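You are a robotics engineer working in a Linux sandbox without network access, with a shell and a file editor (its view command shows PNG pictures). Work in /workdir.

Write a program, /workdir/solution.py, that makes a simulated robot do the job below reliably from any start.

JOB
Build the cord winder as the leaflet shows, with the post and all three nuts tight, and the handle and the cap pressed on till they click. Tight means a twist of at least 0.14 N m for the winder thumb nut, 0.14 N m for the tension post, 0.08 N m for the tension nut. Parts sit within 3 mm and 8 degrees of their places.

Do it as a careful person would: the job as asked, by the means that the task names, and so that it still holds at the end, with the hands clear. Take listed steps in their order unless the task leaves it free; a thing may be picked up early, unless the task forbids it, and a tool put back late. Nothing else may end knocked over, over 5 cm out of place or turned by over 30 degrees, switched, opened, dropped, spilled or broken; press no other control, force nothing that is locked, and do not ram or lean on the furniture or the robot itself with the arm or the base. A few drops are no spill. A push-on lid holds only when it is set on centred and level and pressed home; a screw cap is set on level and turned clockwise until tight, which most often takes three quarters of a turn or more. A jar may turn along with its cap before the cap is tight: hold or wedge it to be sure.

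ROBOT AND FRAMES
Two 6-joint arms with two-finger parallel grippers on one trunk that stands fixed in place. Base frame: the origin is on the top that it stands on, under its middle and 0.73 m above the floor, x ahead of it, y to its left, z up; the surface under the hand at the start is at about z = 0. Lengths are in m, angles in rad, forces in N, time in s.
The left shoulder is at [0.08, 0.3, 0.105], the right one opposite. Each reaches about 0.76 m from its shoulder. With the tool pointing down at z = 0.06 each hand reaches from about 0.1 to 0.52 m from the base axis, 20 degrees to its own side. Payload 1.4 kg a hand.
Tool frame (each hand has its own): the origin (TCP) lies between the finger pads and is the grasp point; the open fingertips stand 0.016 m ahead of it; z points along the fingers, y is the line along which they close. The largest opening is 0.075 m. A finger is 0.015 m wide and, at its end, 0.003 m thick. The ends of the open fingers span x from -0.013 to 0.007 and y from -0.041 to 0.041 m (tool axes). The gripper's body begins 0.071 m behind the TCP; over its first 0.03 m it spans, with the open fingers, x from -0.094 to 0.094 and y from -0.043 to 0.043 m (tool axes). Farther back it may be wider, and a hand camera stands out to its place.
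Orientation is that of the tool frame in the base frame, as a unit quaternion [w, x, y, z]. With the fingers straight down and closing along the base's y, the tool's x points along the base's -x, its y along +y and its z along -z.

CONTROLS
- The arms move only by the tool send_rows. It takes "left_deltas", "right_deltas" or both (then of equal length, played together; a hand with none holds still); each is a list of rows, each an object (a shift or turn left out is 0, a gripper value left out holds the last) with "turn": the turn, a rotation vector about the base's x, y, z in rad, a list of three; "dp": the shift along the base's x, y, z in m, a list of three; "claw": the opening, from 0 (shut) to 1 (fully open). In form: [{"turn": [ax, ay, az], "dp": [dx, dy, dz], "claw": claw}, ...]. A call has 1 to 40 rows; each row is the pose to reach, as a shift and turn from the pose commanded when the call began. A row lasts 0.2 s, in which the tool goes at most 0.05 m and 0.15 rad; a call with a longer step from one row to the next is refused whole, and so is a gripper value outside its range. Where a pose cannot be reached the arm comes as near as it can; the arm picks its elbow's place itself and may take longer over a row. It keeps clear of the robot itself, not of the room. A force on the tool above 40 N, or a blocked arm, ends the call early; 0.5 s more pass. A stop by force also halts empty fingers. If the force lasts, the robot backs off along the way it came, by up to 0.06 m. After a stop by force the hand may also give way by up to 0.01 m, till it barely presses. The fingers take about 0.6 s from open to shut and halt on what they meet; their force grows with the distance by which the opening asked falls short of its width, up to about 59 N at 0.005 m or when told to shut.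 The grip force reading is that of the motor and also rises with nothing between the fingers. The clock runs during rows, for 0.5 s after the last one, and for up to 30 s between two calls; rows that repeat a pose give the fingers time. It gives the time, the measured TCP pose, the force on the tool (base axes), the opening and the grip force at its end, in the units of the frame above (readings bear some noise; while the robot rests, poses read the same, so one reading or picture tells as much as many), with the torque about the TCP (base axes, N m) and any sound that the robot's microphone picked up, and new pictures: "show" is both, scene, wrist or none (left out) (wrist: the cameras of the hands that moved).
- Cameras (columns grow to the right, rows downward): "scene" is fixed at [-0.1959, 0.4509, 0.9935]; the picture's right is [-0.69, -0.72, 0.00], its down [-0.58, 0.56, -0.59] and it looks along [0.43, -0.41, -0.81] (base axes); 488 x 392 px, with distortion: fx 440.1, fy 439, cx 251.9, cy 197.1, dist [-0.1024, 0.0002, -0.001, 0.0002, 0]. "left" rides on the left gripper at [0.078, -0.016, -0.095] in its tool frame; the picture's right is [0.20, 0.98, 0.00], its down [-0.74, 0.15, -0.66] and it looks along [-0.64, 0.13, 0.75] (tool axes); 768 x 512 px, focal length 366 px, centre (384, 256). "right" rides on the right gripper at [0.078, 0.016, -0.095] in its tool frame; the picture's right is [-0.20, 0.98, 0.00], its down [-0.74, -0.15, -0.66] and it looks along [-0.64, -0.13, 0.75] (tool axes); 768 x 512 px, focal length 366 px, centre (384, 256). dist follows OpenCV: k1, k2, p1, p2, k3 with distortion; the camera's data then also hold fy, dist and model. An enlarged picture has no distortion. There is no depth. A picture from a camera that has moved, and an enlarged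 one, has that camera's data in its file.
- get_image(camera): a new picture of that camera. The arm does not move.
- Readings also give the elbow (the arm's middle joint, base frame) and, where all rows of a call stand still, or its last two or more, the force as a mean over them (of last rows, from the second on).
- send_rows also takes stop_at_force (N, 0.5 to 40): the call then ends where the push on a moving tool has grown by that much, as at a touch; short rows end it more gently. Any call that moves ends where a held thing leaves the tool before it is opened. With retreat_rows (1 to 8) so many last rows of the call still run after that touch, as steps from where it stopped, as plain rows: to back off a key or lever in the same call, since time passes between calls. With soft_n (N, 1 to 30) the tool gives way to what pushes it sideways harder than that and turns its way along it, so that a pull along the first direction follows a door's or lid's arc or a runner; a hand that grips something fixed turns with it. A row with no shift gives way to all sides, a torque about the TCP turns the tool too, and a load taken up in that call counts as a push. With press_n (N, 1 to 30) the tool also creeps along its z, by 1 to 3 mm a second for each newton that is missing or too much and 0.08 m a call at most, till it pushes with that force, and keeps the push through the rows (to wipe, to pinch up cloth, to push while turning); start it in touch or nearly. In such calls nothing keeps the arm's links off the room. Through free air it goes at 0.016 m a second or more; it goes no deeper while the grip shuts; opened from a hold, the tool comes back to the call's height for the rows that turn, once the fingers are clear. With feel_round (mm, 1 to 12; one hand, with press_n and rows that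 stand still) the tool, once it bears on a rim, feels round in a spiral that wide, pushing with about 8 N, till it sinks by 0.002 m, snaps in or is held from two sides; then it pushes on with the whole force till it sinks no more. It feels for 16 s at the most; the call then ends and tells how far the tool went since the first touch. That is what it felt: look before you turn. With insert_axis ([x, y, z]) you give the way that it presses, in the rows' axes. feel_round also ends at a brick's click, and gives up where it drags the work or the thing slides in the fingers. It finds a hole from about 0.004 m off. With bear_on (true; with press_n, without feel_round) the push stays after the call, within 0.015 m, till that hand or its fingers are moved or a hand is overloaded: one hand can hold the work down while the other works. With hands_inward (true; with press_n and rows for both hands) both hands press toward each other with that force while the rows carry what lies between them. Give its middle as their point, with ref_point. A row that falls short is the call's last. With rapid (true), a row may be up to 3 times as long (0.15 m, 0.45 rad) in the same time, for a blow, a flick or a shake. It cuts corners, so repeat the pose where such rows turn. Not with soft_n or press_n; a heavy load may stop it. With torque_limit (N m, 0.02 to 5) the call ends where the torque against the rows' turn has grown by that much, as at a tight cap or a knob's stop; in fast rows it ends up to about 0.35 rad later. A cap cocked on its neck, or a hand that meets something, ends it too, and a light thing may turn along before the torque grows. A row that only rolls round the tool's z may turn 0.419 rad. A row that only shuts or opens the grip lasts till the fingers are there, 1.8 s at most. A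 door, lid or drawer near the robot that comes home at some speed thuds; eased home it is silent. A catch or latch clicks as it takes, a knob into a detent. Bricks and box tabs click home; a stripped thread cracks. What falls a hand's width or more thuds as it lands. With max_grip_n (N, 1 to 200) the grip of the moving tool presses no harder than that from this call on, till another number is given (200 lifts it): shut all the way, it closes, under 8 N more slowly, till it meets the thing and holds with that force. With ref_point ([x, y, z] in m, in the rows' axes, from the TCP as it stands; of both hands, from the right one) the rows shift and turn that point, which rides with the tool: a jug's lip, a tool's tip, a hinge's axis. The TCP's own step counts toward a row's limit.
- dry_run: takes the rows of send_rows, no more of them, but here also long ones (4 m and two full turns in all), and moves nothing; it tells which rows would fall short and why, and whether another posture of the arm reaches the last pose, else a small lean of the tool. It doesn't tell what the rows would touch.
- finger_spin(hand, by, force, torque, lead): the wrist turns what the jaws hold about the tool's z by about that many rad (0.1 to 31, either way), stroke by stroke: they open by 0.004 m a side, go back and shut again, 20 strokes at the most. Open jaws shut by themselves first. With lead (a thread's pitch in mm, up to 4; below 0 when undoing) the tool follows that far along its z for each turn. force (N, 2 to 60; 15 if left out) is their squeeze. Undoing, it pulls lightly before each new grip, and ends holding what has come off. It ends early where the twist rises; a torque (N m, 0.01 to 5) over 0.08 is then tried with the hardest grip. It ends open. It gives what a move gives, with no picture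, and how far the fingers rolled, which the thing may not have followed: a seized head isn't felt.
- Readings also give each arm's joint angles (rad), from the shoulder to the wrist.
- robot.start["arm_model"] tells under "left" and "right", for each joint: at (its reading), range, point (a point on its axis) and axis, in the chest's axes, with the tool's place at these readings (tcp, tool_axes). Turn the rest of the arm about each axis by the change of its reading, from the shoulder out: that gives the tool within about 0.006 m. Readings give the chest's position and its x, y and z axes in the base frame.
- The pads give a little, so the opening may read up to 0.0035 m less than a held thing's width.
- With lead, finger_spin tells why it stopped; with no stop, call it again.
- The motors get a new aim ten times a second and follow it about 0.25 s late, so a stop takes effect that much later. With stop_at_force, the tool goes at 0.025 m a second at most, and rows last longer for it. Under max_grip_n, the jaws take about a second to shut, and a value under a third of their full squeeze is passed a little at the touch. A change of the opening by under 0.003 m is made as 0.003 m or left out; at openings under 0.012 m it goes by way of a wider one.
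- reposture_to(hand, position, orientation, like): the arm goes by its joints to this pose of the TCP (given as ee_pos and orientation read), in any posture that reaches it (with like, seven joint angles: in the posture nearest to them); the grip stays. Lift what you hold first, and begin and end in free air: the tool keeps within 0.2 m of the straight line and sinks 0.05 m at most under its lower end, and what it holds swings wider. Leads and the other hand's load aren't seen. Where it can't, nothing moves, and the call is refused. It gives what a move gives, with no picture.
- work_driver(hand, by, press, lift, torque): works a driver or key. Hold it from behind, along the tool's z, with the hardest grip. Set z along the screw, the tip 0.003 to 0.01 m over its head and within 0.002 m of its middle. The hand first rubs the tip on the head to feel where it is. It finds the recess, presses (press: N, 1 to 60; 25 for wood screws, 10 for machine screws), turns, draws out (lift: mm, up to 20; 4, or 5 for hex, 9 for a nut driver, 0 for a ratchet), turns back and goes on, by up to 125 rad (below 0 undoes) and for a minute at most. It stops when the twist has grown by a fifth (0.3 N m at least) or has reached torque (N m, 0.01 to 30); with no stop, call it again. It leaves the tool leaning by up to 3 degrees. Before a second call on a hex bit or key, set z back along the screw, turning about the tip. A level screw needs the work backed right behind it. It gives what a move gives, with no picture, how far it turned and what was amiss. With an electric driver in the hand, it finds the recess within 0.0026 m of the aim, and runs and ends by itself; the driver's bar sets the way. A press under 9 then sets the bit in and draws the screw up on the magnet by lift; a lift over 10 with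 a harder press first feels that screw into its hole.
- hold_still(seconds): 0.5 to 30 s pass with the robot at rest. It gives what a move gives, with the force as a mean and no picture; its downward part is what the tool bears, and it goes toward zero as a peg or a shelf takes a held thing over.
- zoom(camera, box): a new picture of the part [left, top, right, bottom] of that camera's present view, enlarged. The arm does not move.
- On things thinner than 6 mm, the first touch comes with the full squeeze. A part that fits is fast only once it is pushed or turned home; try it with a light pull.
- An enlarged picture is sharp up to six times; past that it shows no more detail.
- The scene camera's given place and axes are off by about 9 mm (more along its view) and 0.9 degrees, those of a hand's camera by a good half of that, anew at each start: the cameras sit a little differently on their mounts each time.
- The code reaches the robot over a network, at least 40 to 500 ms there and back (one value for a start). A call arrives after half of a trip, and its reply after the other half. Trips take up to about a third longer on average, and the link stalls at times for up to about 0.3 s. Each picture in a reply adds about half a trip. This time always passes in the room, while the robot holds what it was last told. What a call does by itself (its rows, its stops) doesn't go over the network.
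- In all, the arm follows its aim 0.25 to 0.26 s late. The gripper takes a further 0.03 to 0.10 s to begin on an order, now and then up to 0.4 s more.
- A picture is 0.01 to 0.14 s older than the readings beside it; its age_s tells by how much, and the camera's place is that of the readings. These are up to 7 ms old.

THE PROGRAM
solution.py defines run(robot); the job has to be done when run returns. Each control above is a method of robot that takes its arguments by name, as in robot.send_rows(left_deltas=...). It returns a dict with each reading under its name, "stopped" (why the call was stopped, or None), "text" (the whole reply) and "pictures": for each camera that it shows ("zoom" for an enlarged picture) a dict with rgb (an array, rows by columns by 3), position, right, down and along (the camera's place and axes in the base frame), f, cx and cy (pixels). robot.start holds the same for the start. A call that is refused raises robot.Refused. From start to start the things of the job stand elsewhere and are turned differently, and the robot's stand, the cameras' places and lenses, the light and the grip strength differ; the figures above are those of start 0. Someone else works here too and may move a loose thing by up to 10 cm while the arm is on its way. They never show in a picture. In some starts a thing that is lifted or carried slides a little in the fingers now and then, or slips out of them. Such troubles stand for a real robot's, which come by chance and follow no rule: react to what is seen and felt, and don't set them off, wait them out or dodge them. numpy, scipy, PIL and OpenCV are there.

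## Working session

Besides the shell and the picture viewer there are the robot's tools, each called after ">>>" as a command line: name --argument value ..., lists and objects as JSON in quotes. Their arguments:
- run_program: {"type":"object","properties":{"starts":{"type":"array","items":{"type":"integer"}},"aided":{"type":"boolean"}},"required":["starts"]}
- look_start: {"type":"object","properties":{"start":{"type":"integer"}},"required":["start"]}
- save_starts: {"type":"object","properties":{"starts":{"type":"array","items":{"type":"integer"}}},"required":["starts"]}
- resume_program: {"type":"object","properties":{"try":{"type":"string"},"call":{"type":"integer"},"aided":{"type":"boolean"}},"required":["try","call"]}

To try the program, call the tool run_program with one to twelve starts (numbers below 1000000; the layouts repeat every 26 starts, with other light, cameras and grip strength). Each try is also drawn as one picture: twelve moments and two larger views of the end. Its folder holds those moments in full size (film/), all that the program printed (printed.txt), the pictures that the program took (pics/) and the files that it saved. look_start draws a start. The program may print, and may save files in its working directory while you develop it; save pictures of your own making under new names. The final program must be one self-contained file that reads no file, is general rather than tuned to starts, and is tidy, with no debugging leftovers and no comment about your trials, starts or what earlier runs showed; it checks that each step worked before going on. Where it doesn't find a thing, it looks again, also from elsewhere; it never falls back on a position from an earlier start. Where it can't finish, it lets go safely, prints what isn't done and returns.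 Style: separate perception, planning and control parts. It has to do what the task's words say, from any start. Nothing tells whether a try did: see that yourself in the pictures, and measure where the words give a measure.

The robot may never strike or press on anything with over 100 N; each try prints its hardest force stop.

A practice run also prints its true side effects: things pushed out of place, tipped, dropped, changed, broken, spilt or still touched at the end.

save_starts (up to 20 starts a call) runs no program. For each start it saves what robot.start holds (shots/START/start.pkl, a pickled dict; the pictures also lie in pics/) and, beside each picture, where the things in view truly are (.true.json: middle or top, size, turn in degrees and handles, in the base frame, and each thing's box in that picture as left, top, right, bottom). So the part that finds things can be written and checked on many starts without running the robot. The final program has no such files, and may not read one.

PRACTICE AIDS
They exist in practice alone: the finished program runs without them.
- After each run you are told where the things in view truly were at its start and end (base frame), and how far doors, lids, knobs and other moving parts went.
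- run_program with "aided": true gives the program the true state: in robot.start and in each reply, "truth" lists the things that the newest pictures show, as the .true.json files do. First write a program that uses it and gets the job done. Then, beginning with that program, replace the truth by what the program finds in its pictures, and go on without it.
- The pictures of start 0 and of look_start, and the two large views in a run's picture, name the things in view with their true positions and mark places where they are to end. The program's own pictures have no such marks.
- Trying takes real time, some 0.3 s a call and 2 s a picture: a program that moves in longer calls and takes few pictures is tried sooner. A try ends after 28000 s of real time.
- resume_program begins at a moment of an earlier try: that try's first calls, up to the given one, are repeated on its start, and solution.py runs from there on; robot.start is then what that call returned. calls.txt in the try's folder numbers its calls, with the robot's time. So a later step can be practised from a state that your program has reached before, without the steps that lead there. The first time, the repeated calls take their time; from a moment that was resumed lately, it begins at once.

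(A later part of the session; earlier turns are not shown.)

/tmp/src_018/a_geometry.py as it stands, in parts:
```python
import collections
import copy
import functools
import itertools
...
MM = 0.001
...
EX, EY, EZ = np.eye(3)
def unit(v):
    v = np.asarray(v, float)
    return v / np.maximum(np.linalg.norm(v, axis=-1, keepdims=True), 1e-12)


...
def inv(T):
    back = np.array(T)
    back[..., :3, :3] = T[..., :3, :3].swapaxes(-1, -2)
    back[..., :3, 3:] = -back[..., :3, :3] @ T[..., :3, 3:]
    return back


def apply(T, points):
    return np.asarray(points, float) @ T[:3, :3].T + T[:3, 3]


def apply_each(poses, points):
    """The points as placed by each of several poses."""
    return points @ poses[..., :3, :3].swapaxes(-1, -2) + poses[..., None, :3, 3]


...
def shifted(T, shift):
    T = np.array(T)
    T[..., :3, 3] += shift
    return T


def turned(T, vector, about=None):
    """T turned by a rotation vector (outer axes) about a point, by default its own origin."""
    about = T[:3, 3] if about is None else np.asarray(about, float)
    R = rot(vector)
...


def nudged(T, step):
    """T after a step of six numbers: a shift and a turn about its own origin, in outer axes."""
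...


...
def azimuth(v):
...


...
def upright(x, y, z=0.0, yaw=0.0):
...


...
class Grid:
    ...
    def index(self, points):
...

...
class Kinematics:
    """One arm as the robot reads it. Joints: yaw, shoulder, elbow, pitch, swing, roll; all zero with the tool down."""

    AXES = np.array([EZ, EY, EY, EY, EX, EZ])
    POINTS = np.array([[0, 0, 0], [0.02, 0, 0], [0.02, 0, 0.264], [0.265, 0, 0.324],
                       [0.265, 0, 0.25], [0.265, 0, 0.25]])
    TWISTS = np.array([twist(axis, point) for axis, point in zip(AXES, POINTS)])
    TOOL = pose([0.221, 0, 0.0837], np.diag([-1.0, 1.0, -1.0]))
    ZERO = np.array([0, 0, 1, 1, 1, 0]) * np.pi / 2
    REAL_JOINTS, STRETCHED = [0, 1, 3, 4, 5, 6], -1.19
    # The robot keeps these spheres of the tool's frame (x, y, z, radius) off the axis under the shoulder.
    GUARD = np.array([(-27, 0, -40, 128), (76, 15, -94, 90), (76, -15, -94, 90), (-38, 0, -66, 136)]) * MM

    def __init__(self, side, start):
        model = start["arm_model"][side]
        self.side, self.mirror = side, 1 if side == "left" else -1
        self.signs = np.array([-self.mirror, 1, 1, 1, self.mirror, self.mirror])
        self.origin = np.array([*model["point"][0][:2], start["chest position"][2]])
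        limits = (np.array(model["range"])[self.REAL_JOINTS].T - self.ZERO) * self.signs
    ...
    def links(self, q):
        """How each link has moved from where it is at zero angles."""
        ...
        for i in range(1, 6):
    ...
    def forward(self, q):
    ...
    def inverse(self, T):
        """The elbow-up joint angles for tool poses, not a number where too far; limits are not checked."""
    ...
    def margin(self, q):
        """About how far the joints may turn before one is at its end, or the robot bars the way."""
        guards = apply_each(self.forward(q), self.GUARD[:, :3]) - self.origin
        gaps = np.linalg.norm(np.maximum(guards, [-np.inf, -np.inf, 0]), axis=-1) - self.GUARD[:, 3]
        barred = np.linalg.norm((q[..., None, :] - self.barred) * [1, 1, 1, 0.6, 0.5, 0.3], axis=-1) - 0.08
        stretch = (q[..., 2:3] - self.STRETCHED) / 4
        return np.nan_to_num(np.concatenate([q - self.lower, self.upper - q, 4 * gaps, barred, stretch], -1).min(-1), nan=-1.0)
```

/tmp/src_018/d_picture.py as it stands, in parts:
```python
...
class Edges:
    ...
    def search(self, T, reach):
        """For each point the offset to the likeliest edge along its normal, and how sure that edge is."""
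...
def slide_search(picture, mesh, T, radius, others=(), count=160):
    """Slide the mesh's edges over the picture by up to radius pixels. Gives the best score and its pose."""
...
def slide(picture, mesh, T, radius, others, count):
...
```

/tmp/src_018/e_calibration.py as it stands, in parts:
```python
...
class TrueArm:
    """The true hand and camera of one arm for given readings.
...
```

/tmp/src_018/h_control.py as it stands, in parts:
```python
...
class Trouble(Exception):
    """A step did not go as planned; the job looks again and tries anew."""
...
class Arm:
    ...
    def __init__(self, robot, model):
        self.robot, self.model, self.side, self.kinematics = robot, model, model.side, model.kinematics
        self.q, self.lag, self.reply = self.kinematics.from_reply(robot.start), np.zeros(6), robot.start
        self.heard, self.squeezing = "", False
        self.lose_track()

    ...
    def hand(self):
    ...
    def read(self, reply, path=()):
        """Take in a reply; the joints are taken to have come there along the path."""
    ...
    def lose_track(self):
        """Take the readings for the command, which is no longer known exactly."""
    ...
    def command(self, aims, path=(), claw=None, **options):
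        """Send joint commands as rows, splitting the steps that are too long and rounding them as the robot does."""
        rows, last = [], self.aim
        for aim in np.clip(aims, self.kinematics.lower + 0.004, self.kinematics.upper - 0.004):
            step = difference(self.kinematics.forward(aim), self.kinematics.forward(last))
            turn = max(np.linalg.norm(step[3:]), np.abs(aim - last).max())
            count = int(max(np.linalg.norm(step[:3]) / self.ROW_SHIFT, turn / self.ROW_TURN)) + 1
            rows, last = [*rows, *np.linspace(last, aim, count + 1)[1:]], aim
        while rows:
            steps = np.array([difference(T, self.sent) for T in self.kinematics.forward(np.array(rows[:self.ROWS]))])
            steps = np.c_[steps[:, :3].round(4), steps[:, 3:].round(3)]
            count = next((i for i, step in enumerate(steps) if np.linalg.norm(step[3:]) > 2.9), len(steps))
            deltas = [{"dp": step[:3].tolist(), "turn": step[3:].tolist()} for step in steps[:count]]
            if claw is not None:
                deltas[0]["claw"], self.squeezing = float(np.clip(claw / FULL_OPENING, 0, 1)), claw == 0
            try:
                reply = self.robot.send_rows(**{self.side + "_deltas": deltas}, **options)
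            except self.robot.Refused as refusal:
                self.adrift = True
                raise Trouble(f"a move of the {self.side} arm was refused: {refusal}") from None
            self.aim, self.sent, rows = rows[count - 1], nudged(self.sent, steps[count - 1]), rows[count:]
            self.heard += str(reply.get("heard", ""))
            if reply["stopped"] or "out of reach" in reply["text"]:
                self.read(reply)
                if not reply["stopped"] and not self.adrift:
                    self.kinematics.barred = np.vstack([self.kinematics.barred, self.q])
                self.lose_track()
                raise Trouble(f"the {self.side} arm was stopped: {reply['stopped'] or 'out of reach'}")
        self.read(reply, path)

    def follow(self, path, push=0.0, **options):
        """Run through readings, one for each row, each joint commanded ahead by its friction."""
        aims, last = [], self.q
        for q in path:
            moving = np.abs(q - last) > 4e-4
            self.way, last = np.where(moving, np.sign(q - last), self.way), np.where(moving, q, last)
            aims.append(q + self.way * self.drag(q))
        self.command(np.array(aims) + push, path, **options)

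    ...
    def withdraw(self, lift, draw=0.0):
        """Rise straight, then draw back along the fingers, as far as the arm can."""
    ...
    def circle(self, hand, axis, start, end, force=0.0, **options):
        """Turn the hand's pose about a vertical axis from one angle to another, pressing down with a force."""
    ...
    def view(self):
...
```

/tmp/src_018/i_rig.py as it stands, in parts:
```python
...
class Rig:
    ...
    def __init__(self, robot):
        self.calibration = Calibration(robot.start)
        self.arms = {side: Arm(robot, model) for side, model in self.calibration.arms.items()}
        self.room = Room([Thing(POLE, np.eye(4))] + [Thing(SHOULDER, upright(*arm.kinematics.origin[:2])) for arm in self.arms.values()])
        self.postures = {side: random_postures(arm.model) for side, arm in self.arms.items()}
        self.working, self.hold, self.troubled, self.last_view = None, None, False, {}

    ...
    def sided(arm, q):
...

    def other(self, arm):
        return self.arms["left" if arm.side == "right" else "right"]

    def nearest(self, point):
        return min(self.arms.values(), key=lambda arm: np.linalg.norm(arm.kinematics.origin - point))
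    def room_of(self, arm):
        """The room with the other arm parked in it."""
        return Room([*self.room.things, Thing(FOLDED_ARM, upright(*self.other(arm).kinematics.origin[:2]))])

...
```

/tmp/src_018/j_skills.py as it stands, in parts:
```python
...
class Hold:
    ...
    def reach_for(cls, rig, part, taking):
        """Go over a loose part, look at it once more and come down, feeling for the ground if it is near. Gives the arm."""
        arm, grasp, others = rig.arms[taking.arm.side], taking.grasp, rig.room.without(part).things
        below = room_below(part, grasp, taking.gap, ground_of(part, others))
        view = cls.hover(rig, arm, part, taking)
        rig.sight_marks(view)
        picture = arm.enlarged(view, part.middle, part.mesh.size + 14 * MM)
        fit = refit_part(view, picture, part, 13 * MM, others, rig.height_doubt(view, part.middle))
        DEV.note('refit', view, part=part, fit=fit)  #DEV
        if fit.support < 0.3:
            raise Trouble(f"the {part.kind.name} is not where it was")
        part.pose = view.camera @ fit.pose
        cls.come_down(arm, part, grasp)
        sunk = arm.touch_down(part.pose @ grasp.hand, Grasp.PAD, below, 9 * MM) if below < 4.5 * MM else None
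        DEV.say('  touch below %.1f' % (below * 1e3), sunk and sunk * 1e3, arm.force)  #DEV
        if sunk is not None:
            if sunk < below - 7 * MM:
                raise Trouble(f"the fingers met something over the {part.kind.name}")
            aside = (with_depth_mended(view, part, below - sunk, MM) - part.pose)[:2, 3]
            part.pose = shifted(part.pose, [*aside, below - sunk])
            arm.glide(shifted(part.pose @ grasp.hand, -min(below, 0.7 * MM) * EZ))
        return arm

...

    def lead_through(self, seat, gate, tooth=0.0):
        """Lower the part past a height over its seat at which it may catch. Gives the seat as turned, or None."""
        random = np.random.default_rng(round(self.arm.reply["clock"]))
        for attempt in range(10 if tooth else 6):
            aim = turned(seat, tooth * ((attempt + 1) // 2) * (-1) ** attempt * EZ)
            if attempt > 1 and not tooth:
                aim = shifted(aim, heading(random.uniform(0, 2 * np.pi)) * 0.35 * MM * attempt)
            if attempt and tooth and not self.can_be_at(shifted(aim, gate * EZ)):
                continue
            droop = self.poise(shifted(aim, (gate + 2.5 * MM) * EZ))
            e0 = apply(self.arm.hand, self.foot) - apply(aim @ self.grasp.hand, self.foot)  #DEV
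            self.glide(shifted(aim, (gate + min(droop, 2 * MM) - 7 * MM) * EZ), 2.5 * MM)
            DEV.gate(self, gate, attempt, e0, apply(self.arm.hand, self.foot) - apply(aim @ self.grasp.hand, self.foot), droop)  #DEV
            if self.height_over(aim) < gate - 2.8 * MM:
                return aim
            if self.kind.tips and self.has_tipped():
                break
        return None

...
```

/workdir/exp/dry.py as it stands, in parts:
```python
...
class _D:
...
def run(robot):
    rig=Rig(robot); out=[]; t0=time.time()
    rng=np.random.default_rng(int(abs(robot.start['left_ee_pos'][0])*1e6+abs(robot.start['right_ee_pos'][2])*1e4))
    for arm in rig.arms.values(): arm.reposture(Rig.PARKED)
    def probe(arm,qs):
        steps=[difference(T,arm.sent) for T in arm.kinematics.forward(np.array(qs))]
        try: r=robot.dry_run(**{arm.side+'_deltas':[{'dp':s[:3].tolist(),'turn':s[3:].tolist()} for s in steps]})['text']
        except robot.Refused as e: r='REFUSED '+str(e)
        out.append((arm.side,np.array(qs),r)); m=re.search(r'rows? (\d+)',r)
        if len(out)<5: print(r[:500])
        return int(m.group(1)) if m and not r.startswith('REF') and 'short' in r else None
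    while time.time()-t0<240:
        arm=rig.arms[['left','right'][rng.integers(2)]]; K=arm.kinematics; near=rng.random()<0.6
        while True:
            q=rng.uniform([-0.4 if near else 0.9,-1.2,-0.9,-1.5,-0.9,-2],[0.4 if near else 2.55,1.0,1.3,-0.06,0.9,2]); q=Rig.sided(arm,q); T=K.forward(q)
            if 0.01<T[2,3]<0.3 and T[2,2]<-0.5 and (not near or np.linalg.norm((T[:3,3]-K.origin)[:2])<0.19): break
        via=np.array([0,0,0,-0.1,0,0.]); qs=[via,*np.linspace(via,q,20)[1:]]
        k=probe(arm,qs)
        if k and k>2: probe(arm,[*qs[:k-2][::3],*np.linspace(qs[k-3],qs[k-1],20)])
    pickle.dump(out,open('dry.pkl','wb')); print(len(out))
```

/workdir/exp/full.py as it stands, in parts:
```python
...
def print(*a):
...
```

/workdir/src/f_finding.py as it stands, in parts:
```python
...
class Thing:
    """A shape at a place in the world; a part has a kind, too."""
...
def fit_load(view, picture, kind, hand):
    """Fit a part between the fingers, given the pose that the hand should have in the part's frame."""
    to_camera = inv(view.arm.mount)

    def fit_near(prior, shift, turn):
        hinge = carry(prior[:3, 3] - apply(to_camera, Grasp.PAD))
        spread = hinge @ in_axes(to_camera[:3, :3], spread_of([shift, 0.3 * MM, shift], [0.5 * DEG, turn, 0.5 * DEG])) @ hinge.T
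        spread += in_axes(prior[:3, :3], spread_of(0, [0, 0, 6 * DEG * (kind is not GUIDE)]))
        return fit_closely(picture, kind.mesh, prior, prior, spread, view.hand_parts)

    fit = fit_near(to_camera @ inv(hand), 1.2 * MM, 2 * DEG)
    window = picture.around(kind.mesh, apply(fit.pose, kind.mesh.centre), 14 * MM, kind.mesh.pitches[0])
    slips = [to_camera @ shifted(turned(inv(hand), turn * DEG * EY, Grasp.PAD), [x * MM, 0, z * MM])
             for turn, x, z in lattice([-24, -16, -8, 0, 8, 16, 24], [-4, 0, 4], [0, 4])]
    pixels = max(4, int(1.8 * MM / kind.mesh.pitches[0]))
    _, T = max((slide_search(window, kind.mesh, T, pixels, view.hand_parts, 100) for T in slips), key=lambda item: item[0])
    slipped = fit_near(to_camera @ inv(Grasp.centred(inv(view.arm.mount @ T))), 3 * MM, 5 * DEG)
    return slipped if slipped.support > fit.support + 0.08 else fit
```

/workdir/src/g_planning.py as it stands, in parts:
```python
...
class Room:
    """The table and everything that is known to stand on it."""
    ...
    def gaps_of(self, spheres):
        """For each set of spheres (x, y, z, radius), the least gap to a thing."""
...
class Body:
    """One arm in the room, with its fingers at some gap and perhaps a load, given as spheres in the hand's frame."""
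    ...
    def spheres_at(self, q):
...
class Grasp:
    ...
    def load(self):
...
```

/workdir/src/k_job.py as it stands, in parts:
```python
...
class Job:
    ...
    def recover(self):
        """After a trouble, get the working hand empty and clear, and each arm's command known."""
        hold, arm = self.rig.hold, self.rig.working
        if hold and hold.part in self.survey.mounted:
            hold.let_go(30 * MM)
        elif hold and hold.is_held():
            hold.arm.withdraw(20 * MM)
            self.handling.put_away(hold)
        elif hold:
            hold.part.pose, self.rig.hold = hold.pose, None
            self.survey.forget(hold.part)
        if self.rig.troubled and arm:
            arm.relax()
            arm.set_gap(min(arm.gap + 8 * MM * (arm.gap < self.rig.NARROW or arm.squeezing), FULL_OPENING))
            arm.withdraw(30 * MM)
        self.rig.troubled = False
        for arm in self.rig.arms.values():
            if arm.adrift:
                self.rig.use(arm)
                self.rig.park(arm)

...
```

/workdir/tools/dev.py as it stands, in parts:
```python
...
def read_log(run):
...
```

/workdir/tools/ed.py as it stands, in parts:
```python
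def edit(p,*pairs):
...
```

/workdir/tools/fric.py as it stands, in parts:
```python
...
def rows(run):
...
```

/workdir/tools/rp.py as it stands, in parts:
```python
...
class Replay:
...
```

```bash
cd /workdir; cat > /tmp/e.py <<'EOF'
exec(open('/workdir/tools/ed.py').read())
edit('a_geometry.py',('import collections\n','import collections\nimport contextlib\n'),
('off the axis under the shoulder.','off the axis under the shoulder and off its back.'),
('''        guards = apply_each(self.forward(q), self.GUARD[:, :3]) - self.origin
        gaps = np.linalg.norm(np.maximum(guards, [-np.inf, -np.inf, 0]), axis=-1) - self.GUARD[:, 3]
''','''        guards = apply_each(self.forward(q), self.GUARD[:, :3])
        shoulder = np.linalg.norm(np.maximum(guards - self.origin, [-np.inf, -np.inf, 0]), axis=-1)
        back = np.hypot(np.maximum(guards[..., 0] + 40 * MM, 0), guards[..., 1]) + 10 * MM
        gaps = np.minimum(shoulder, back) - self.GUARD[:, 3]
'''))
edit('h_control.py',('''        self.heard, self.squeezing = "", False
''','''        self.heard, self.squeezing, self.other = "", False, None
'''),
(('''            self.aim, self.sent, rows = rows[count - 1]''','''        self.read(reply, path)

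    def follow'''),'''            self.heard += str(reply.get("heard", ""))
            if reply["stopped"] or "out of reach" in reply["text"]:
                self.halt(reply, np.array([self.aim, *rows[:count]]))
            self.aim, self.sent, rows = rows[count - 1], nudged(self.sent, steps[count - 1]), rows[count:]
'''),
('''    def follow(self, path''','''    def halt(self, reply, trail):
        """Give up a move that ended early, which resets both arms' commands; from a barred posture go back along the trail."""
        barred = not reply["stopped"] and not self.adrift
        for arm in (self, self.other):
            arm.read(reply)
            arm.lose_track()
        if barred:
            self.kinematics.barred = np.vstack([self.kinematics.barred, self.q])
            self.command(trail[:np.abs(trail - self.q).sum(1).argmin() or 1][:-4:-1])
        raise Trouble(f"the {self.side} arm was stopped: {reply['stopped'] or 'out of reach'}")

    def follow(self, path'''))
edit('i_rig.py',('''    def other(self, arm):
        return self.arms["left" if arm.side == "right" else "right"]

''',''),('self.other(arm).kinematics','arm.other.kinematics'),
('''        self.room = Room([Thing(POLE''','''        self.arms["left"].other, self.arms["right"].other = self.arms["right"], self.arms["left"]
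        self.room = Room([Thing(POLE'''))
edit('f_finding.py',('''    _, T = max((slide_search(window, kind.mesh, T, pixels, view.hand_parts, 100) for T in slips)''','''    _, T = max((slide(window, kind.mesh, T, pixels, view.hand_parts, 100) for T in slips)'''),
('slipped.support > fit.support + 0.08 else','slipped.support > max(fit.support + 0.08, 0.32) else'))
edit('j_skills.py',('''        part.pose = view.camera @ fit.pose
        cls.come_down''','''        before, part.pose = part.pose, view.camera @ fit.pose
        if not part.kind.sides:
            grasp.hand = upright(0, 0, 0, azimuth((inv(part.pose) @ before)[:3, 0])) @ grasp.hand
        cls.come_down'''),
(('''    def lead_through(''','''            if attempt and tooth'''),'''    def lead_through(self, seat, gate, tooth=0.0):
        """Lower the part past a height over its seat at which it may catch. Gives the seat as turned or shifted, or None.

        It feels for teeth by turning, and else ever further to the sides, mostly along the pads, where it is least sure."""
        random, across = np.random.default_rng(round(self.arm.reply["clock"])), unit(self.arm.hand[:3, 1] * [1, 1, 0])
        for attempt in range(10 if tooth else 8):
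            aim = turned(seat, tooth * ((attempt + 1) // 2) * (-1) ** attempt * EZ)
            if not tooth:
                aside = random.uniform(0.3, 0.5) * (-1) ** attempt * np.cross(across, EZ) + random.uniform(-0.25, 0.25) * across
                aim = shifted(aim, attempt * MM * aside)
'''))
edit('k_job.py',('''            arm.withdraw(30 * MM)
        self.rig.troubled = False''','''            with contextlib.suppress(Trouble):
                arm.withdraw(30 * MM)
        self.rig.troubled = False'''))
EOF
python /tmp/e.py; grep -n "other(" src/*.py; sed -n 68,105p src/h_control.py;  for r in 62 63; do echo == $r; grep -v "riddle\| search \|stroke\|twist \|board sup\|colour" runs/018_start$r/log.txt | tr -s ' ' | grep -B6 -A3 "no free way" | cut -c1-170; done; grep -v "riddle\| search \|stroke\|twist \|board sup\|colour" runs/018_start58/log.txt | tr -s ' ' | grep -B6 -A6 "met something" | cut -c1-170
```

```text
        try:
            self.read(self.robot.reposture_to(hand=self.side, position=T[:3, 3].round(4).tolist(), orientation=[w, x, y, z]))
        except self.robot.Refused as refusal:
            raise Trouble(f"a move of the {self.side} arm was refused: {refusal}") from None
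        self.aim, self.sent, self.way, self.adrift = np.array(q), T, np.zeros(6), False

    def command(self, aims, path=(), claw=None, **options):
        """Send joint commands as rows, splitting the steps that are too long and rounding them as the robot does."""
        rows, last = [], self.aim
        for aim in np.clip(aims, self.kinematics.lower + 0.004, self.kinematics.upper - 0.004):
            step = difference(self.kinematics.forward(aim), self.kinematics.forward(last))
            turn = max(np.linalg.norm(step[3:]), np.abs(aim - last).max())
            count = int(max(np.linalg.norm(step[:3]) / self.ROW_SHIFT, turn / self.ROW_TURN)) + 1
            rows, last = [*rows, *np.linspace(last, aim, count + 1)[1:]], aim
        while rows:
            steps = np.array([difference(T, self.sent) for T in self.kinematics.forward(np.array(rows[:self.ROWS]))])
            steps = np.c_[steps[:, :3].round(4), steps[:, 3:].round(3)]
            count = next((i for i, step in enumerate(steps) if np.linalg.norm(step[3:]) > 2.9), len(steps))
            deltas = [{"dp": step[:3].tolist(), "turn": step[3:].tolist()} for step in steps[:count]]
            if claw is not None:
                deltas[0]["claw"], self.squeezing = float(np.clip(claw / FULL_OPENING, 0, 1)), claw == 0
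            try:
                reply = self.robot.send_rows(**{self.side + "_deltas": deltas}, **options)
            except self.robot.Refused as refusal:
                self.adrift = True
                raise Trouble(f"a move of the {self.side} arm was refused: {refusal}") from None
            self.heard += str(reply.get("heard", ""))
            if reply["stopped"] or "out of reach" in reply["text"]:
                self.halt(reply, np.array([self.aim, *rows[:count]]))
            self.aim, self.sent, rows = rows[count - 1], nudged(self.sent, steps[count - 1]), rows[count:]
        self.read(reply, path)

    def halt(self, reply, trail):
        """Give up a move that ended early, which resets both arms' commands; from a barred posture go back along the trail."""
        barred = not reply["stopped"] and not self.adrift
        for arm in (self, self.other):
            arm.read(reply)
            arm.lose_track()
== 62
 91 found reel core [ 466.1 -119.5 21.8] tilt 0 sup 0.78 vis 1.00 [0.6 1. 0. ] rest
 96 found reel pinion [-66.8 164.5 34.6] tilt 0 sup 0.72 vis 1.00 [0.67 1. 0. ] rest
 96 surveyed; missing [] 16 cpu 99
 96 STEP reel pinion t 271 cpu 99
 100 inspect reel pinion left [-66.8 164.5 34.6] 0/z-0/0.67/1.00 99/z0/0.20/-0.33 83/z6/0.17/-0.54 99/z0/0.09/-0.66 lead 0.40
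 100 plan 3.7 ('right', 24) 
 101 PRINT Trying again, as there is no free way for the right arm
 108 inspect reel pinion left [-69.7 159.2 34.6] 0/z-0/0.66/1.00 96/z6/0.21/-0.39 99/z0/0.18/-0.42 99/z0/0.11/-0.68 lead 0.39
 108 plan 4.5 ('left', 32) 
 111 refit sup 0.76 [-0.35 -0.11 0.78] doubt 2.3
== 63
 91 found reel pinion [-31.5 144.4 34.7] tilt 0 sup 0.69 vis 1.00 [0.7 1. 0. ] rest
 98 found tension nut [ 364.4 -425.4 6.1] tilt 0 sup 0.62 vis 1.00 [0.7 1. 0. ] rest
 98 surveyed; missing [] 16 cpu 93
 98 STEP reel pinion t 282 cpu 93
 102 inspect reel pinion right [-31.5 144.4 34.7] 0/z-0/0.73/1.00 99/z3/0.26/-0.17 99/z-0/0.22/-0.22 99/z-0/0.16/-0.43 180/z-0/0.13/-0.49 lead 0.46
 102 plan 4.1 ('right', 30) 
 102 PRINT Trying again, as there is no free way for the right arm
 108 inspect reel pinion right [-31.4 145. 34.7] 0/z-0/0.71/1.00 98/z0/0.28/-0.10 99/z0/0.24/-0.21 180/z0/0.11/-0.53 99/z0/0.10/-0.61 lead 0.44
 108 plan 4.4 ('right', 30) 
 111 refit sup 0.72 [ 0. -0.1 2.2] doubt 2.4
 234 touch below 1.6 1.5 [-1. -0.4 7.5]
 241 gone crank handle [161.6 -25.5 9.8]
 242 found crank handle [205.8 -29.7 11.6] tilt 86 sup 0.56 vis 1.00 [0.98 0.99 0. ] rest
 245 inspect crank handle right [205.8 -29.7 11.6] 86/z0/0.67/1.00 86/z0/0.67/1.00 91/z-0/0.67/0.49 lead 0.21
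 245 plan 11.4 ('right', 41) 
 248 refit sup 0.50 [ 0.23 0.7 -0.9 ] doubt 1.5
 250 PRINT Trying again, as the fingers met something over the crank handle
 256 inspect crank handle right [205.7 -29.4 10.2] 86/z0/0.64/1.00 86/z0/0.64/1.00 91/z-0/0.66/0.54 lead 0.16
 256 plan 13.7 ('right', 102) layover
 259 refit sup 0.61 [-0.2 0.4 -2.1] doubt 1.3
 262 PRINT Trying again, as the fingers met something over the crank handle
 268 inspect crank handle right [205.3 -29.6 10.5] 90/z-0/0.55/1.00 90/z-0/0.55/1.00 90/z-0/0.58/0.50 lead 0.13
 268 plan 18.0 ('right', 114) layover
 271 refit sup 0.61 [ 0.8 -2.6 1.8] doubt 1.3
 274 PRINT Trying again, as the fingers met something over the crank handle
 280 inspect crank handle right [205.6 -29.8 9.5] 86/z1/0.59/1.00 86/z1/0.59/1.00 90/z0/0.59/0.50 10/z1/0.33/0.00 170/z-2/0.32/-0.05 lead 0.16
 280 plan 12.5 ('left', 114) layover
 284 refit sup 0.74 [-1.2 -0.3 -2.2] doubt 1.6
 287 touch below 3.5 2.1 [-2.1 1.3 7.5]
 289 closed gap 17.6 of 18.8 [-0.2 -1.4 3.2] [-0.3 0.4 0.3]
 293 load sup 0.60 [ 1.1 -0.2 1.9 1.2 1.1 -0.7]
```

```bash
cd /workdir; cat tools/useexp.sh; python - <<'EOF'
s=open('/workdir/exp/dry.py').read()
a=s.index("    while time.time()-t0<240:"); b=s.index("    pickle.dump")
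s=s[:a]+'''    while time.time()-t0<200:
        arm=rig.arms[['left','right'][rng.integers(2)]]; K=arm.kinematics
        while True:
            q=rng.uniform([1.45,-0.6,-0.9,-1.5,-0.8,-2],[2.1,1.0,1.3,-0.06,0.8,2]); q=Rig.sided(arm,q); T=K.forward(q)
            if 0.01<T[2,3]<(0.1 if rng.random()<0.8 else 0.3) and T[2,2]<-0.6 and abs(T[1,3])<0.12 and T[0,3]<0.03 and K.margin(q*[0,1,1,1,1,1])>0.05: break
        via=np.array([0,-0.3,0.3,-0.1,0,0.]); via2=via+np.eye(6)[0]*np.sign(q[0])*0.01
        T2=shifted(T,[0,0,0]); 
        # come in along y from the arm's own side, hand turned as at the end
        line=K.inverse(np.array([shifted(T,[-0.6*d,np.sign(K.origin[1])*d,0]) for d in np.linspace(0.2,0,30)]))
        line[:,0]=np.where(line[:,0]*q[0]<0,line[:,0]+2*np.pi*np.sign(q[0]),line[:,0])
        ok=K.margin(line*[0,1,1,1,1,1])>0.02; ok&=(line[:,0]>K.lower[0]+0.02)&(line[:,0]<K.upper[0]-0.02)
        bad=np.flatnonzero(~ok); line=line[bad.max()+1:] if len(bad) else line
        if len(line)<12: continue
        fold=np.array([0,-0.75,0.45,-0.1,0,0.]); qs=[fold,fold+np.eye(6)[0]*line[0,0]/3,fold+np.eye(6)[0]*line[0,0]*2/3,fold+np.eye(6)[0]*line[0,0],*np.linspace(fold+np.eye(6)[0]*line[0,0],line[0],5)[1:-1],*line]
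        probe(arm,qs)
'''+s[b:]
open('/workdir/exp/dry2.py','w').write(s)
EOF
tools/useexp.sh exp/dry2.py; cat solution.py
```

```text
#!/bin/bash
cat > /workdir/solution.py <<F
import sys; sys.path.insert(0,'/workdir/tools')
import dev; dev.one_thread(); dev.load_src(globals())
F
cat "$@" >> /workdir/solution.py
import sys; sys.path.insert(0,'/workdir/tools')
import dev; dev.one_thread(); dev.load_src(globals())
import pickle,re,time
class _D:
    def __getattr__(s,k): return lambda *a,**kw:None
DEV=_D()
def run(robot):
    rig=Rig(robot); out=[]; t0=time.time()
    rng=np.random.default_rng(int(abs(robot.start['left_ee_pos'][0])*1e6+abs(robot.start['right_ee_pos'][2])*1e4))
    for arm in rig.arms.values(): arm.reposture(Rig.PARKED)
    def probe(arm,qs):
        steps=[difference(T,arm.sent) for T in arm.kinematics.forward(np.array(qs))]
        try: r=robot.dry_run(**{arm.side+'_deltas':[{'dp':s[:3].tolist(),'turn':s[3:].tolist()} for s in steps]})['text']
        except robot.Refused as e: r='REFUSED '+str(e)
        out.append((arm.side,np.array(qs),r)); m=re.search(r'rows? (\d+)',r)
        if len(out)<5: print(r[:500])
        return int(m.group(1)) if m and not r.startswith('REF') and 'short' in r else None
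    while time.time()-t0<200:
        arm=rig.arms[['left','right'][rng.integers(2)]]; K=arm.kinematics
        while True:
            q=rng.uniform([1.45,-0.6,-0.9,-1.5,-0.8,-2],[2.1,1.0,1.3,-0.06,0.8,2]); q=Rig.sided(arm,q); T=K.forward(q)
            if 0.01<T[2,3]<(0.1 if rng.random()<0.8 else 0.3) and T[2,2]<-0.6 and abs(T[1,3])<0.12 and T[0,3]<0.03 and K.margin(q*[0,1,1,1,1,1])>0.05: break
        via=np.array([0,-0.3,0.3,-0.1,0,0.]); via2=via+np.eye(6)[0]*np.sign(q[0])*0.01
        T2=shifted(T,[0,0,0]); 
        # come in along y from the arm's own side, hand turned as at the end
        line=K.inverse(np.array([shifted(T,[-0.6*d,np.sign(K.origin[1])*d,0]) for d in np.linspace(0.2,0,30)]))
        line[:,0]=np.where(line[:,0]*q[0]<0,line[:,0]+2*np.pi*np.sign(q[0]),line[:,0])
        ok=K.margin(line*[0,1,1,1,1,1])>0.02; ok&=(line[:,0]>K.lower[0]+0.02)&(line[:,0]<K.upper[0]-0.02)
        bad=np.flatnonzero(~ok); line=line[bad.max()+1:] if len(bad) else line
        if len(line)<12: continue
        fold=np.array([0,-0.75,0.45,-0.1,0,0.]); qs=[fold,fold+np.eye(6)[0]*line[0,0]/3,fold+np.eye(6)[0]*line[0,0]*2/3,fold+np.eye(6)[0]*line[0,0],*np.linspace(fold+np.eye(6)[0]*line[0,0],line[0],5)[1:-1],*line]
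        probe(arm,qs)
    pickle.dump(out,open('dry.pkl','wb')); print(len(out))
```

>>> run_program --starts '[0]' --aided true

```text
start 0: the program ran to its end; ended at 110 s after 312 calls; force stops 0; side effects: none; picture: runs/019_start0/film.png
truly, at the start (base frame, m): crank wheel middle [0.36, 0.375, 0.031], turned 93.0 degrees; idler gear middle [0.113, 0.041, 0.01], turned -129.0 degrees; reel pinion middle [0.378, -0.035, 0.035], turned 163.0 degrees; drive flange middle [0.37, -0.268, 0.006], turned -70.0 degrees; tension disc middle [0.254, -0.345, 0.02], turned -90.0 degrees; tension disc middle [0.254, -0.41, 0.023], turned -90.0 degrees; cord guide middle [0.37, -0.472, 0.041], turned -90.0 degrees; idler cap middle [0.297, 0.078, 0.006], turned -105.0 degrees; crank handle middle [0.137, 0.191, 0.009], turned -176.0 degrees; winder thumb nut middle [0.432, -0.392, 0.007], turned 179.0 degrees; tension post middle [0.192, -0.563, 0.009], turned -130.0 degrees; tension nut middle [0.19, -0.183, 0.007], turned 134.0 degrees; winder parts board middle [0.295, -0.398, 0.013], turned -90.0 degrees; cord winder leaflet middle [0.541, -0.149, 0.133], turned -86.0 degrees; cord cone middle [0.6, -0.43, 0.083], turned -90.0 degrees; cord cone middle [0.59, -0.545, 0.083], turned -90.0 degrees
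truly, at the end (base frame, m): crank wheel middle [0.36, 0.375, 0.031], turned 93.0 degrees; idler gear middle [0.113, 0.041, 0.01], turned -129.0 degrees; reel pinion middle [0.378, -0.035, 0.035], turned 163.0 degrees; drive flange middle [0.37, -0.268, 0.006], turned -70.0 degrees; reel core middle [0.147, -0.445, 0.022], turned 95.0 degrees; top flange middle [0.295, -0.6, 0.006], turned 131.0 degrees; tension disc middle [0.254, -0.345, 0.02], turned -90.0 degrees; tension disc middle [0.254, -0.41, 0.023], turned -90.0 degrees; tension spring middle [0.181, -0.513, 0.007], turned 142.0 degrees; cord guide middle [0.37, -0.472, 0.041], turned -90.0 degrees; winder thumb nut middle [0.236, -0.456, 0.019], turned -66.0 degrees; idler cap middle [0.297, 0.078, 0.006], turned -105.0 degrees; winder thumb nut middle [0.432, -0.392, 0.007], turned 179.0 degrees; tension post middle [0.192, -0.563, 0.009], turned -130.0 degrees; tension nut middle [0.19, -0.183, 0.007], turned 134.0 degrees; winder parts board middle [0.295, -0.398, 0.013], turned -90.0 degrees
left hand would fall short: row 23, 24, 25, 26, 27, 28, 29, 30 (row 23: the arm would meet the robot's body; short by 0.003 m and 0.0 rad; no clear posture reaches the last pose from here; it does with the tool turned by [-0.454, -0.017, 0.262] rad about the base axes)
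right hand would fall short: row 30, 31 (row 30: the arm would meet the robot's body; short by 0.006 m and 0.0 rad; no clear posture reaches the last pose from here; it does with the tool turned by [0.105, 0.227, 0.087] rad about the base axes)
right hand would fall short: row 32, 33, 34, 35, 36, 37 (row 32: the arm would meet the robot's body; short by 0.005 m and 0.0 rad; no clear posture reaches the last pose from here; it does with the tool turned by [0.279, 0.436, -0.087] rad about the base axes)
left hand would fall short: row 27, 28, 29, 30, 31, 32, 33, 34, 35, 36, 37 (row 27: the arm would meet the robot's body; short by 0.008 m and 0.0 rad; no clear posture reaches the last pose from here)
310
```

```bash
cd /workdir; tools/useexp.sh exp/full.py; cat > /tmp/t.py <<'EOF'
exec(open('/workdir/tools/rp.py').read()); import re
out=pickle.load(open('runs/019_start0/dry.pkl','rb')); st=dev.read_log('runs/018_start52')[0][3]
K={s:Kinematics(s,st) for s in('left','right')}
good=[];bad=[]
for s,qs,r in out:
    m=re.search(r'\(row (\d+): ([^;]*)',r); k=int(m.group(1))-1 if m else len(qs)
    if k<8: continue
    T=K[s].forward(qs); good+=list(T[7:k])
    if m and 'body' in m.group(2): bad.append(T[k])
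good,bad=np.array(good),np.array(bad); print(len(good),len(bad))
im=np.full((800,1600,3),255,np.uint8)
for j,G in enumerate(Kinematics.GUARD[[3,1]]):
  for Ts,c,rad in((good,(0,200,0),1),(bad,(0,0,255),3)):
    for T in Ts:
        p=apply(T,G[:3]*[1,0,1])*1e3
        if abs(p[0])<200: cv2.circle(im,(int(400+800*j+2*p[0]),int(400-2*p[1])),rad,c,-1)
  cv2.circle(im,(400+800*j,400),60,(0,0,0),1); cv2.circle(im,(400+800*j,400),200,(0,0,0),1)
cv2.imwrite('v/a.png',im); pickle.dump((good,bad),open('/tmp/gb.pkl','wb'))
EOF
python /tmp/t.py
```

```text
3721 223
```

View /workdir/v/a.png

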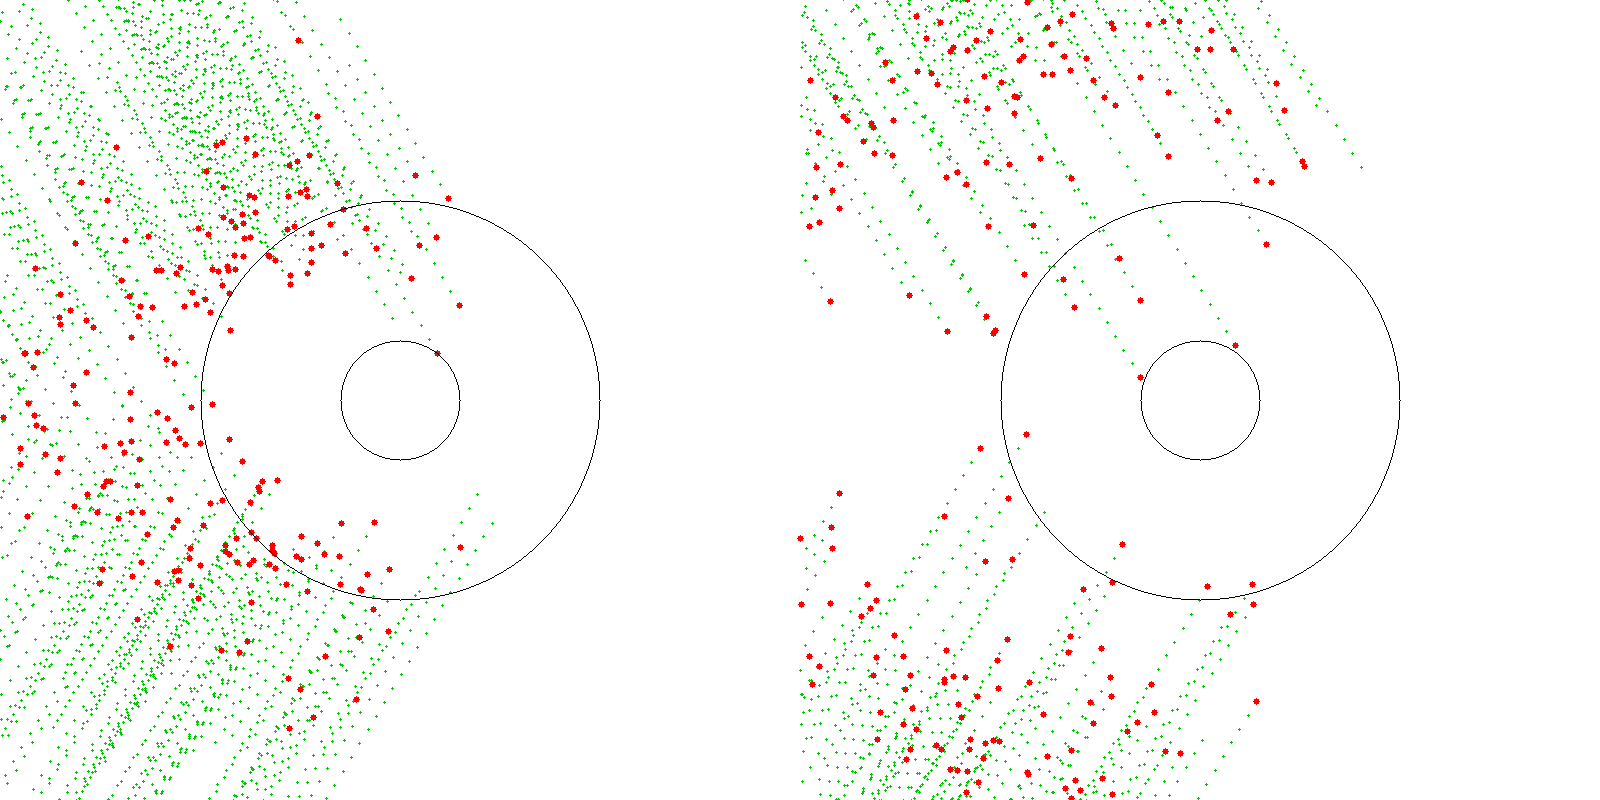

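```bash
cd /workdir; cat > /tmp/t.py <<'EOF'
exec(open('/workdir/tools/rp.py').read()); from scipy.optimize import minimize
good,bad=pickle.load(open('/tmp/gb.pkl','rb'))
G=Kinematics.GUARD
def sh(T):
    g=apply_each(T,G[:,:3]); o=np.c_[np.full(len(T),.06),0.3*np.sign(T[:,1,3]+0.0),np.full(len(T),.105)]
    return (np.linalg.norm(np.maximum(g-o[:,None],[-9,-9,0]),axis=-1)-G[:,3]).min(1)
bad=bad[sh(bad)>0.01]; print(len(bad))
def gap(T,p):
    g=apply_each(T,G[:,:3])*1e3
    d=np.hypot(g[...,0]-p[0]-p[1]*(g[...,2]-120)/100,g[...,1]-p[2]*(g[...,2]-120)/100)
    return (d-G[:,3]*1e3+[p[3],p[4],p[4],p[3]]).min(1)
def loss(p): return np.logaddexp(0,-gap(good,p)/2).sum()+np.logaddexp(0,gap(bad,p)/2).sum()
for x0 in(-50,-100,-150):
    r=minimize(loss,[x0,0,0,30,30],method='Powell'); print(r.x,r.fun,np.percentile(gap(bad,r.x),[0,10,50,90,100]),np.percentile(gap(good,r.x),[0,0.5,1,3]))
EOF
python /tmp/t.py
```

```text
223
[-54.   -9.1   0.5  53.2  39.8] 3070.697411895935 [-46.5 -20.9  10.1  55.1 116.3] [-39.1 -23.6 -17.4  -3.1]
[-54.   -9.1   0.5  53.2  39.8] 3070.6976187847204 [-46.5 -20.9  10.1  55.1 116.3] [-39.2 -23.6 -17.4  -3.1]
[-54.   -9.1   0.5  53.2  39.8] 3070.6974916019517 [-46.5 -20.9  10.1  55.1 116.3] [-39.2 -23.6 -17.4  -3.1]
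```

```bash
cd /workdir; cat > /tmp/t.py <<'EOF'
exec(open('/workdir/tools/rp.py').read()); import re; from scipy.optimize import minimize
out=pickle.load(open('runs/019_start0/dry.pkl','rb')); R=Replay('018_start52')
A={s:TrueArm(s,R.start) for s in('left','right')}
good=[];bad=[];cb=[]
room=Room([Thing(POLE,np.eye(4))])
for s,qs,r in out:
    m=re.search(r'\(row (\d+): ([^;]*)',r); k=int(m.group(1))-1 if m else len(qs)
    if k<8: continue
    c=room.gaps_of(Body(A[s],room,0.075).spheres_at(qs))
    T=A[s].kinematics.forward(qs); good+=list(T[7:k][c[7:k]>0])
    if m and 'body' in m.group(2):
        cb.append(c[k]*1e3)
        if c[k]>0: bad.append(T[k])
good,bad=np.array(good),np.array(bad); print(len(good),len(bad),np.percentile(cb,[0,10,20,30,40,50,60,70]))
G=Kinematics.GUARD
def gap(T,p):
    g=apply_each(T,G[:,:3])*1e3
    d=np.sqrt((g[...,0]-np.clip(g[...,0],p[1],p[0]))**2+g[...,1]**2+np.minimum(g[...,2]-p[2],0)**2)
    return (d-G[:,3]*1e3+[p[3],p[4],p[4],p[5]]).min(1)
def loss(p): return np.logaddexp(0,-gap(good,p)/2).sum()+np.logaddexp(0,gap(bad,p)/2).sum()
for x0 in(-50,-100,-150):
  for z in (0,200):
    r=minimize(loss,[x0,-200,z,30,30,30],method='Powell'); print(r.x,r.fun,np.percentile(gap(bad,r.x),[0,10,50,90,100]),np.percentile(gap(good,r.x),[0,0.5,1,3]))
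pickle.dump((good,bad),open('/tmp/gb.pkl','wb'))
im=np.full((800,1600,3),255,np.uint8)
for j,P in enumerate([(-38,0,-66),(-44,0,-166)]):
  for Ts,c,rad in((good,(0,200,0),1),(bad,(0,0,255),3)):
    for T in Ts:
        p=apply(T,np.array(P)*MM)*1e3
        if abs(p[0]+100)<260: cv2.circle(im,(int(550+800*j+1.5*p[0]),int(400-1.5*p[1])),rad,c,-1)
  cv2.circle(im,(550+800*j,400),45,(0,0,0),1); cv2.circle(im,(550+800*j,400),150,(0,0,0),1)
cv2.imwrite('v/a.png',im)
EOF
python /tmp/t.py
```

```text
3531 137 [-43.6 -18.7 -12.   -5.4   1.4   7.2  12.6  21.6]
[  13.6 -153.1    0.    86.4   56.8  257.4] 3012.0562049290147 [-41.3 -18.7  25.1  76.5 145.9] [-41.  -23.4 -16.   -0.2]
[-137.1  259.1  214.6   90.2  -32.9   59.2] 2807.2576306965802 [-52.9  -9.5  23.6  71.3 107.7] [-45.5 -23.3 -14.4  -0.3]
[  4.9 -95.9   0.  176.1  56.   73.3] 2320.0737700222435 [-42.9 -17.9  20.1  57.3 117.2] [-49.8 -24.8 -16.5   0.9]
[-135.4  259.1  215.1   84.7  -32.9   58.7] 2807.4830205531644 [-52.   -9.4  24.7  70.5 106.9] [-45.2 -23.2 -15.   -0.5]
[-20.7 -65.2   0.   87.1  44.5  58.1] 2215.0641190318147 [-49.7 -10.   17.2  54.  116.5] [-41.9 -20.1 -14.1   0.8]
[-135.5  259.1  215.    84.9  -32.9   58.7] 2807.4778670763676 [-52.   -9.4  24.7  70.5 107. ] [-45.2 -23.2 -15.   -0.5]
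```

View /workdir/v/a.png

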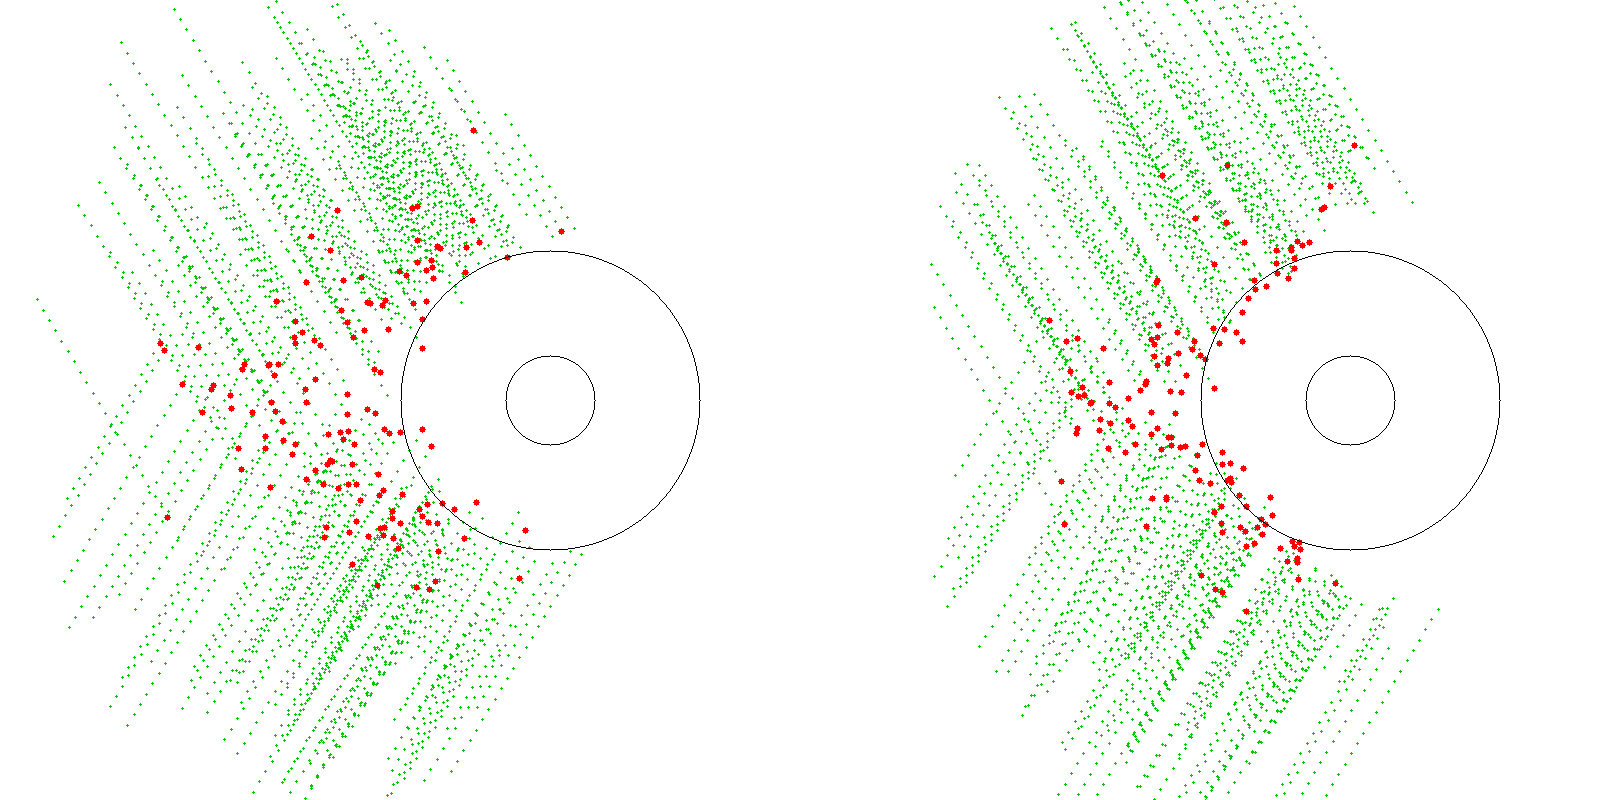

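```bash
cd /workdir; cat > /tmp/t.py <<'EOF'
exec(open('/workdir/tools/rp.py').read()); import re; from scipy.optimize import minimize
out=pickle.load(open('runs/019_start0/dry.pkl','rb')); R=Replay('018_start52')
A={s:TrueArm(s,R.start) for s in('left','right')}
P=[(2,(x,0,324)) for x in (60,120,170,220,265)]+[(3,(265,0,250)),(3,(335,0,250))]
TP=[(-44,0,-166),(-44,0,-125),(-38,0,-66),(-27,0,-40),(76,15,-94),(76,-15,-94),(0,0,0),(-90,0,-70)]
def pts(s,qs):
    K=A[s].kinematics; L=K.links(qs); T=K.forward(qs)
    return np.concatenate([apply_each(L[:,i],np.array([p])*MM) for i,p in P]+[apply_each(T,np.array(TP)*MM)],1)*1e3
good=[];bad=[]
for s,qs,r in out:
    m=re.search(r'\(row (\d+): ([^;]*)',r); k=int(m.group(1))-1 if m else len(qs)
    if k<8: continue
    p=pts(s,qs); good+=list(p[7:k])
    if m and 'body' in m.group(2): bad.append(p[k])
good,bad=np.array(good),np.array(bad)
for x0 in (10,0,-10,-20,-30,-40,-50):
    dg=np.hypot(good[...,0]-x0,good[...,1]); db=np.hypot(bad[...,0]-x0,bad[...,1])
    lim=np.percentile(dg,0.1,axis=0); g=(db-lim)
    print(x0,lim,np.percentile(g.min(1),[10,50,75,90,100]),np.bincount(g.argmin(1),minlength=len(lim)))
    if x0==-30:
        for i in np.argsort(-g.min(1))[:8]: print('   ',g[i].min(),bad[i,[9,11,13]].ravel())
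EOF
python /tmp/t.py
```

```text
10 [131.9 127.5 123.2 104.1  80.1  84.   21.4  84.   74.7  48.8  38.2  42.   63.2  31.9  29.7] [-2.2 18.2 29.5 44.4 73.6] [ 3 19 50 30  6 41  7 10 17  3  0  3  4  8 22]
0 [125.8 118.7 118.5 102.7  82.1  85.7  27.9  85.7  76.1  47.1  36.5  37.   59.4  32.6  24.7] [-2.9 14.2 25.6 39.9 70.2] [ 3 11 46 29  8 22 13 32 21  3  0  1  5 10 19]
-10 [120.2 110.1 111.1  98.5  82.1  84.3  34.8  84.3  80.9  47.4  37.5  36.4  57.1  36.4  23.2] [-4.3 11.7 22.2 34.6 57.4] [ 3  7 37 25 11 37 18 14 42  1  1  1  3 11 12]
-20 [115.1 101.9 105.3  93.   75.3  78.5  39.3  78.6  82.6  50.7  40.9  39.9  57.9  39.3  26.8] [-5.4  9.7 19.8 29.3 46.6] [ 2  8 30 22  8  8 31 26 52  1  2  2  1 14 16]
-30 [110.8  94.   97.3  88.9  70.8  71.2  43.   71.2  79.1  56.5  46.3  33.9  59.5  33.4  25.5] [-7.1  7.6 17.8 27.4 50.6] [ 2  4 26 29  6 12 47 11 43  9  6  1  3  7 17]
    50.64538305361041 [  7.8 112.2  98.6 -93.2 170.2  77.8 -20.   83.4  33.7]
    48.9357655253658 [-72.8 101.1  97.1  26.  165.8  89.8 -39.9  81.7  31.2]
    44.93058661117635 [-104.8  -74.5  265.5 -114.4 -174.3  202.7 -130.   -53.6  196.7]
    44.58358039833064 [-105.1  -79.3  282.9 -100.2 -190.4  242.5 -114.4  -74.7  207.4]
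    43.1029360861288 [-125.6   81.5  317.5  -11.   111.1  318.1  -93.6   42.6  260.4]
    40.98692971000426 [-141.8  126.   279.6 -189.3  173.4  377.1 -210.5  151.7  259.1]
    39.785156132064046 [-72.3  93.6 226.5 -13.3 180.2 171.6 -91.5  88.7 153. ]
    38.24269260821615 [ 18.4  81.4 111.7 -46.2 179.3  96.1 -14.5  74.1  43.5]
-40 [107.2  86.5  88.2  83.6  67.4  64.1  41.2  64.1  72.3  57.4  51.3  30.2  53.2  34.5  18.3] [-7.8  8.1 17.8 26.9 51.3] [ 1  4 19 32  8 16 56  0 30 20 18  0  2  6 11]
-50 [104.4  79.6  79.1  79.3  63.9  57.9  36.6  58.   65.2  52.1  48.6  29.6  47.4  25.2  14.7] [-8.2  8.8 20.  32.7 63.3] [ 1  4 14 31 13  6 64  4 25 19 28  1  3  3  7]
```

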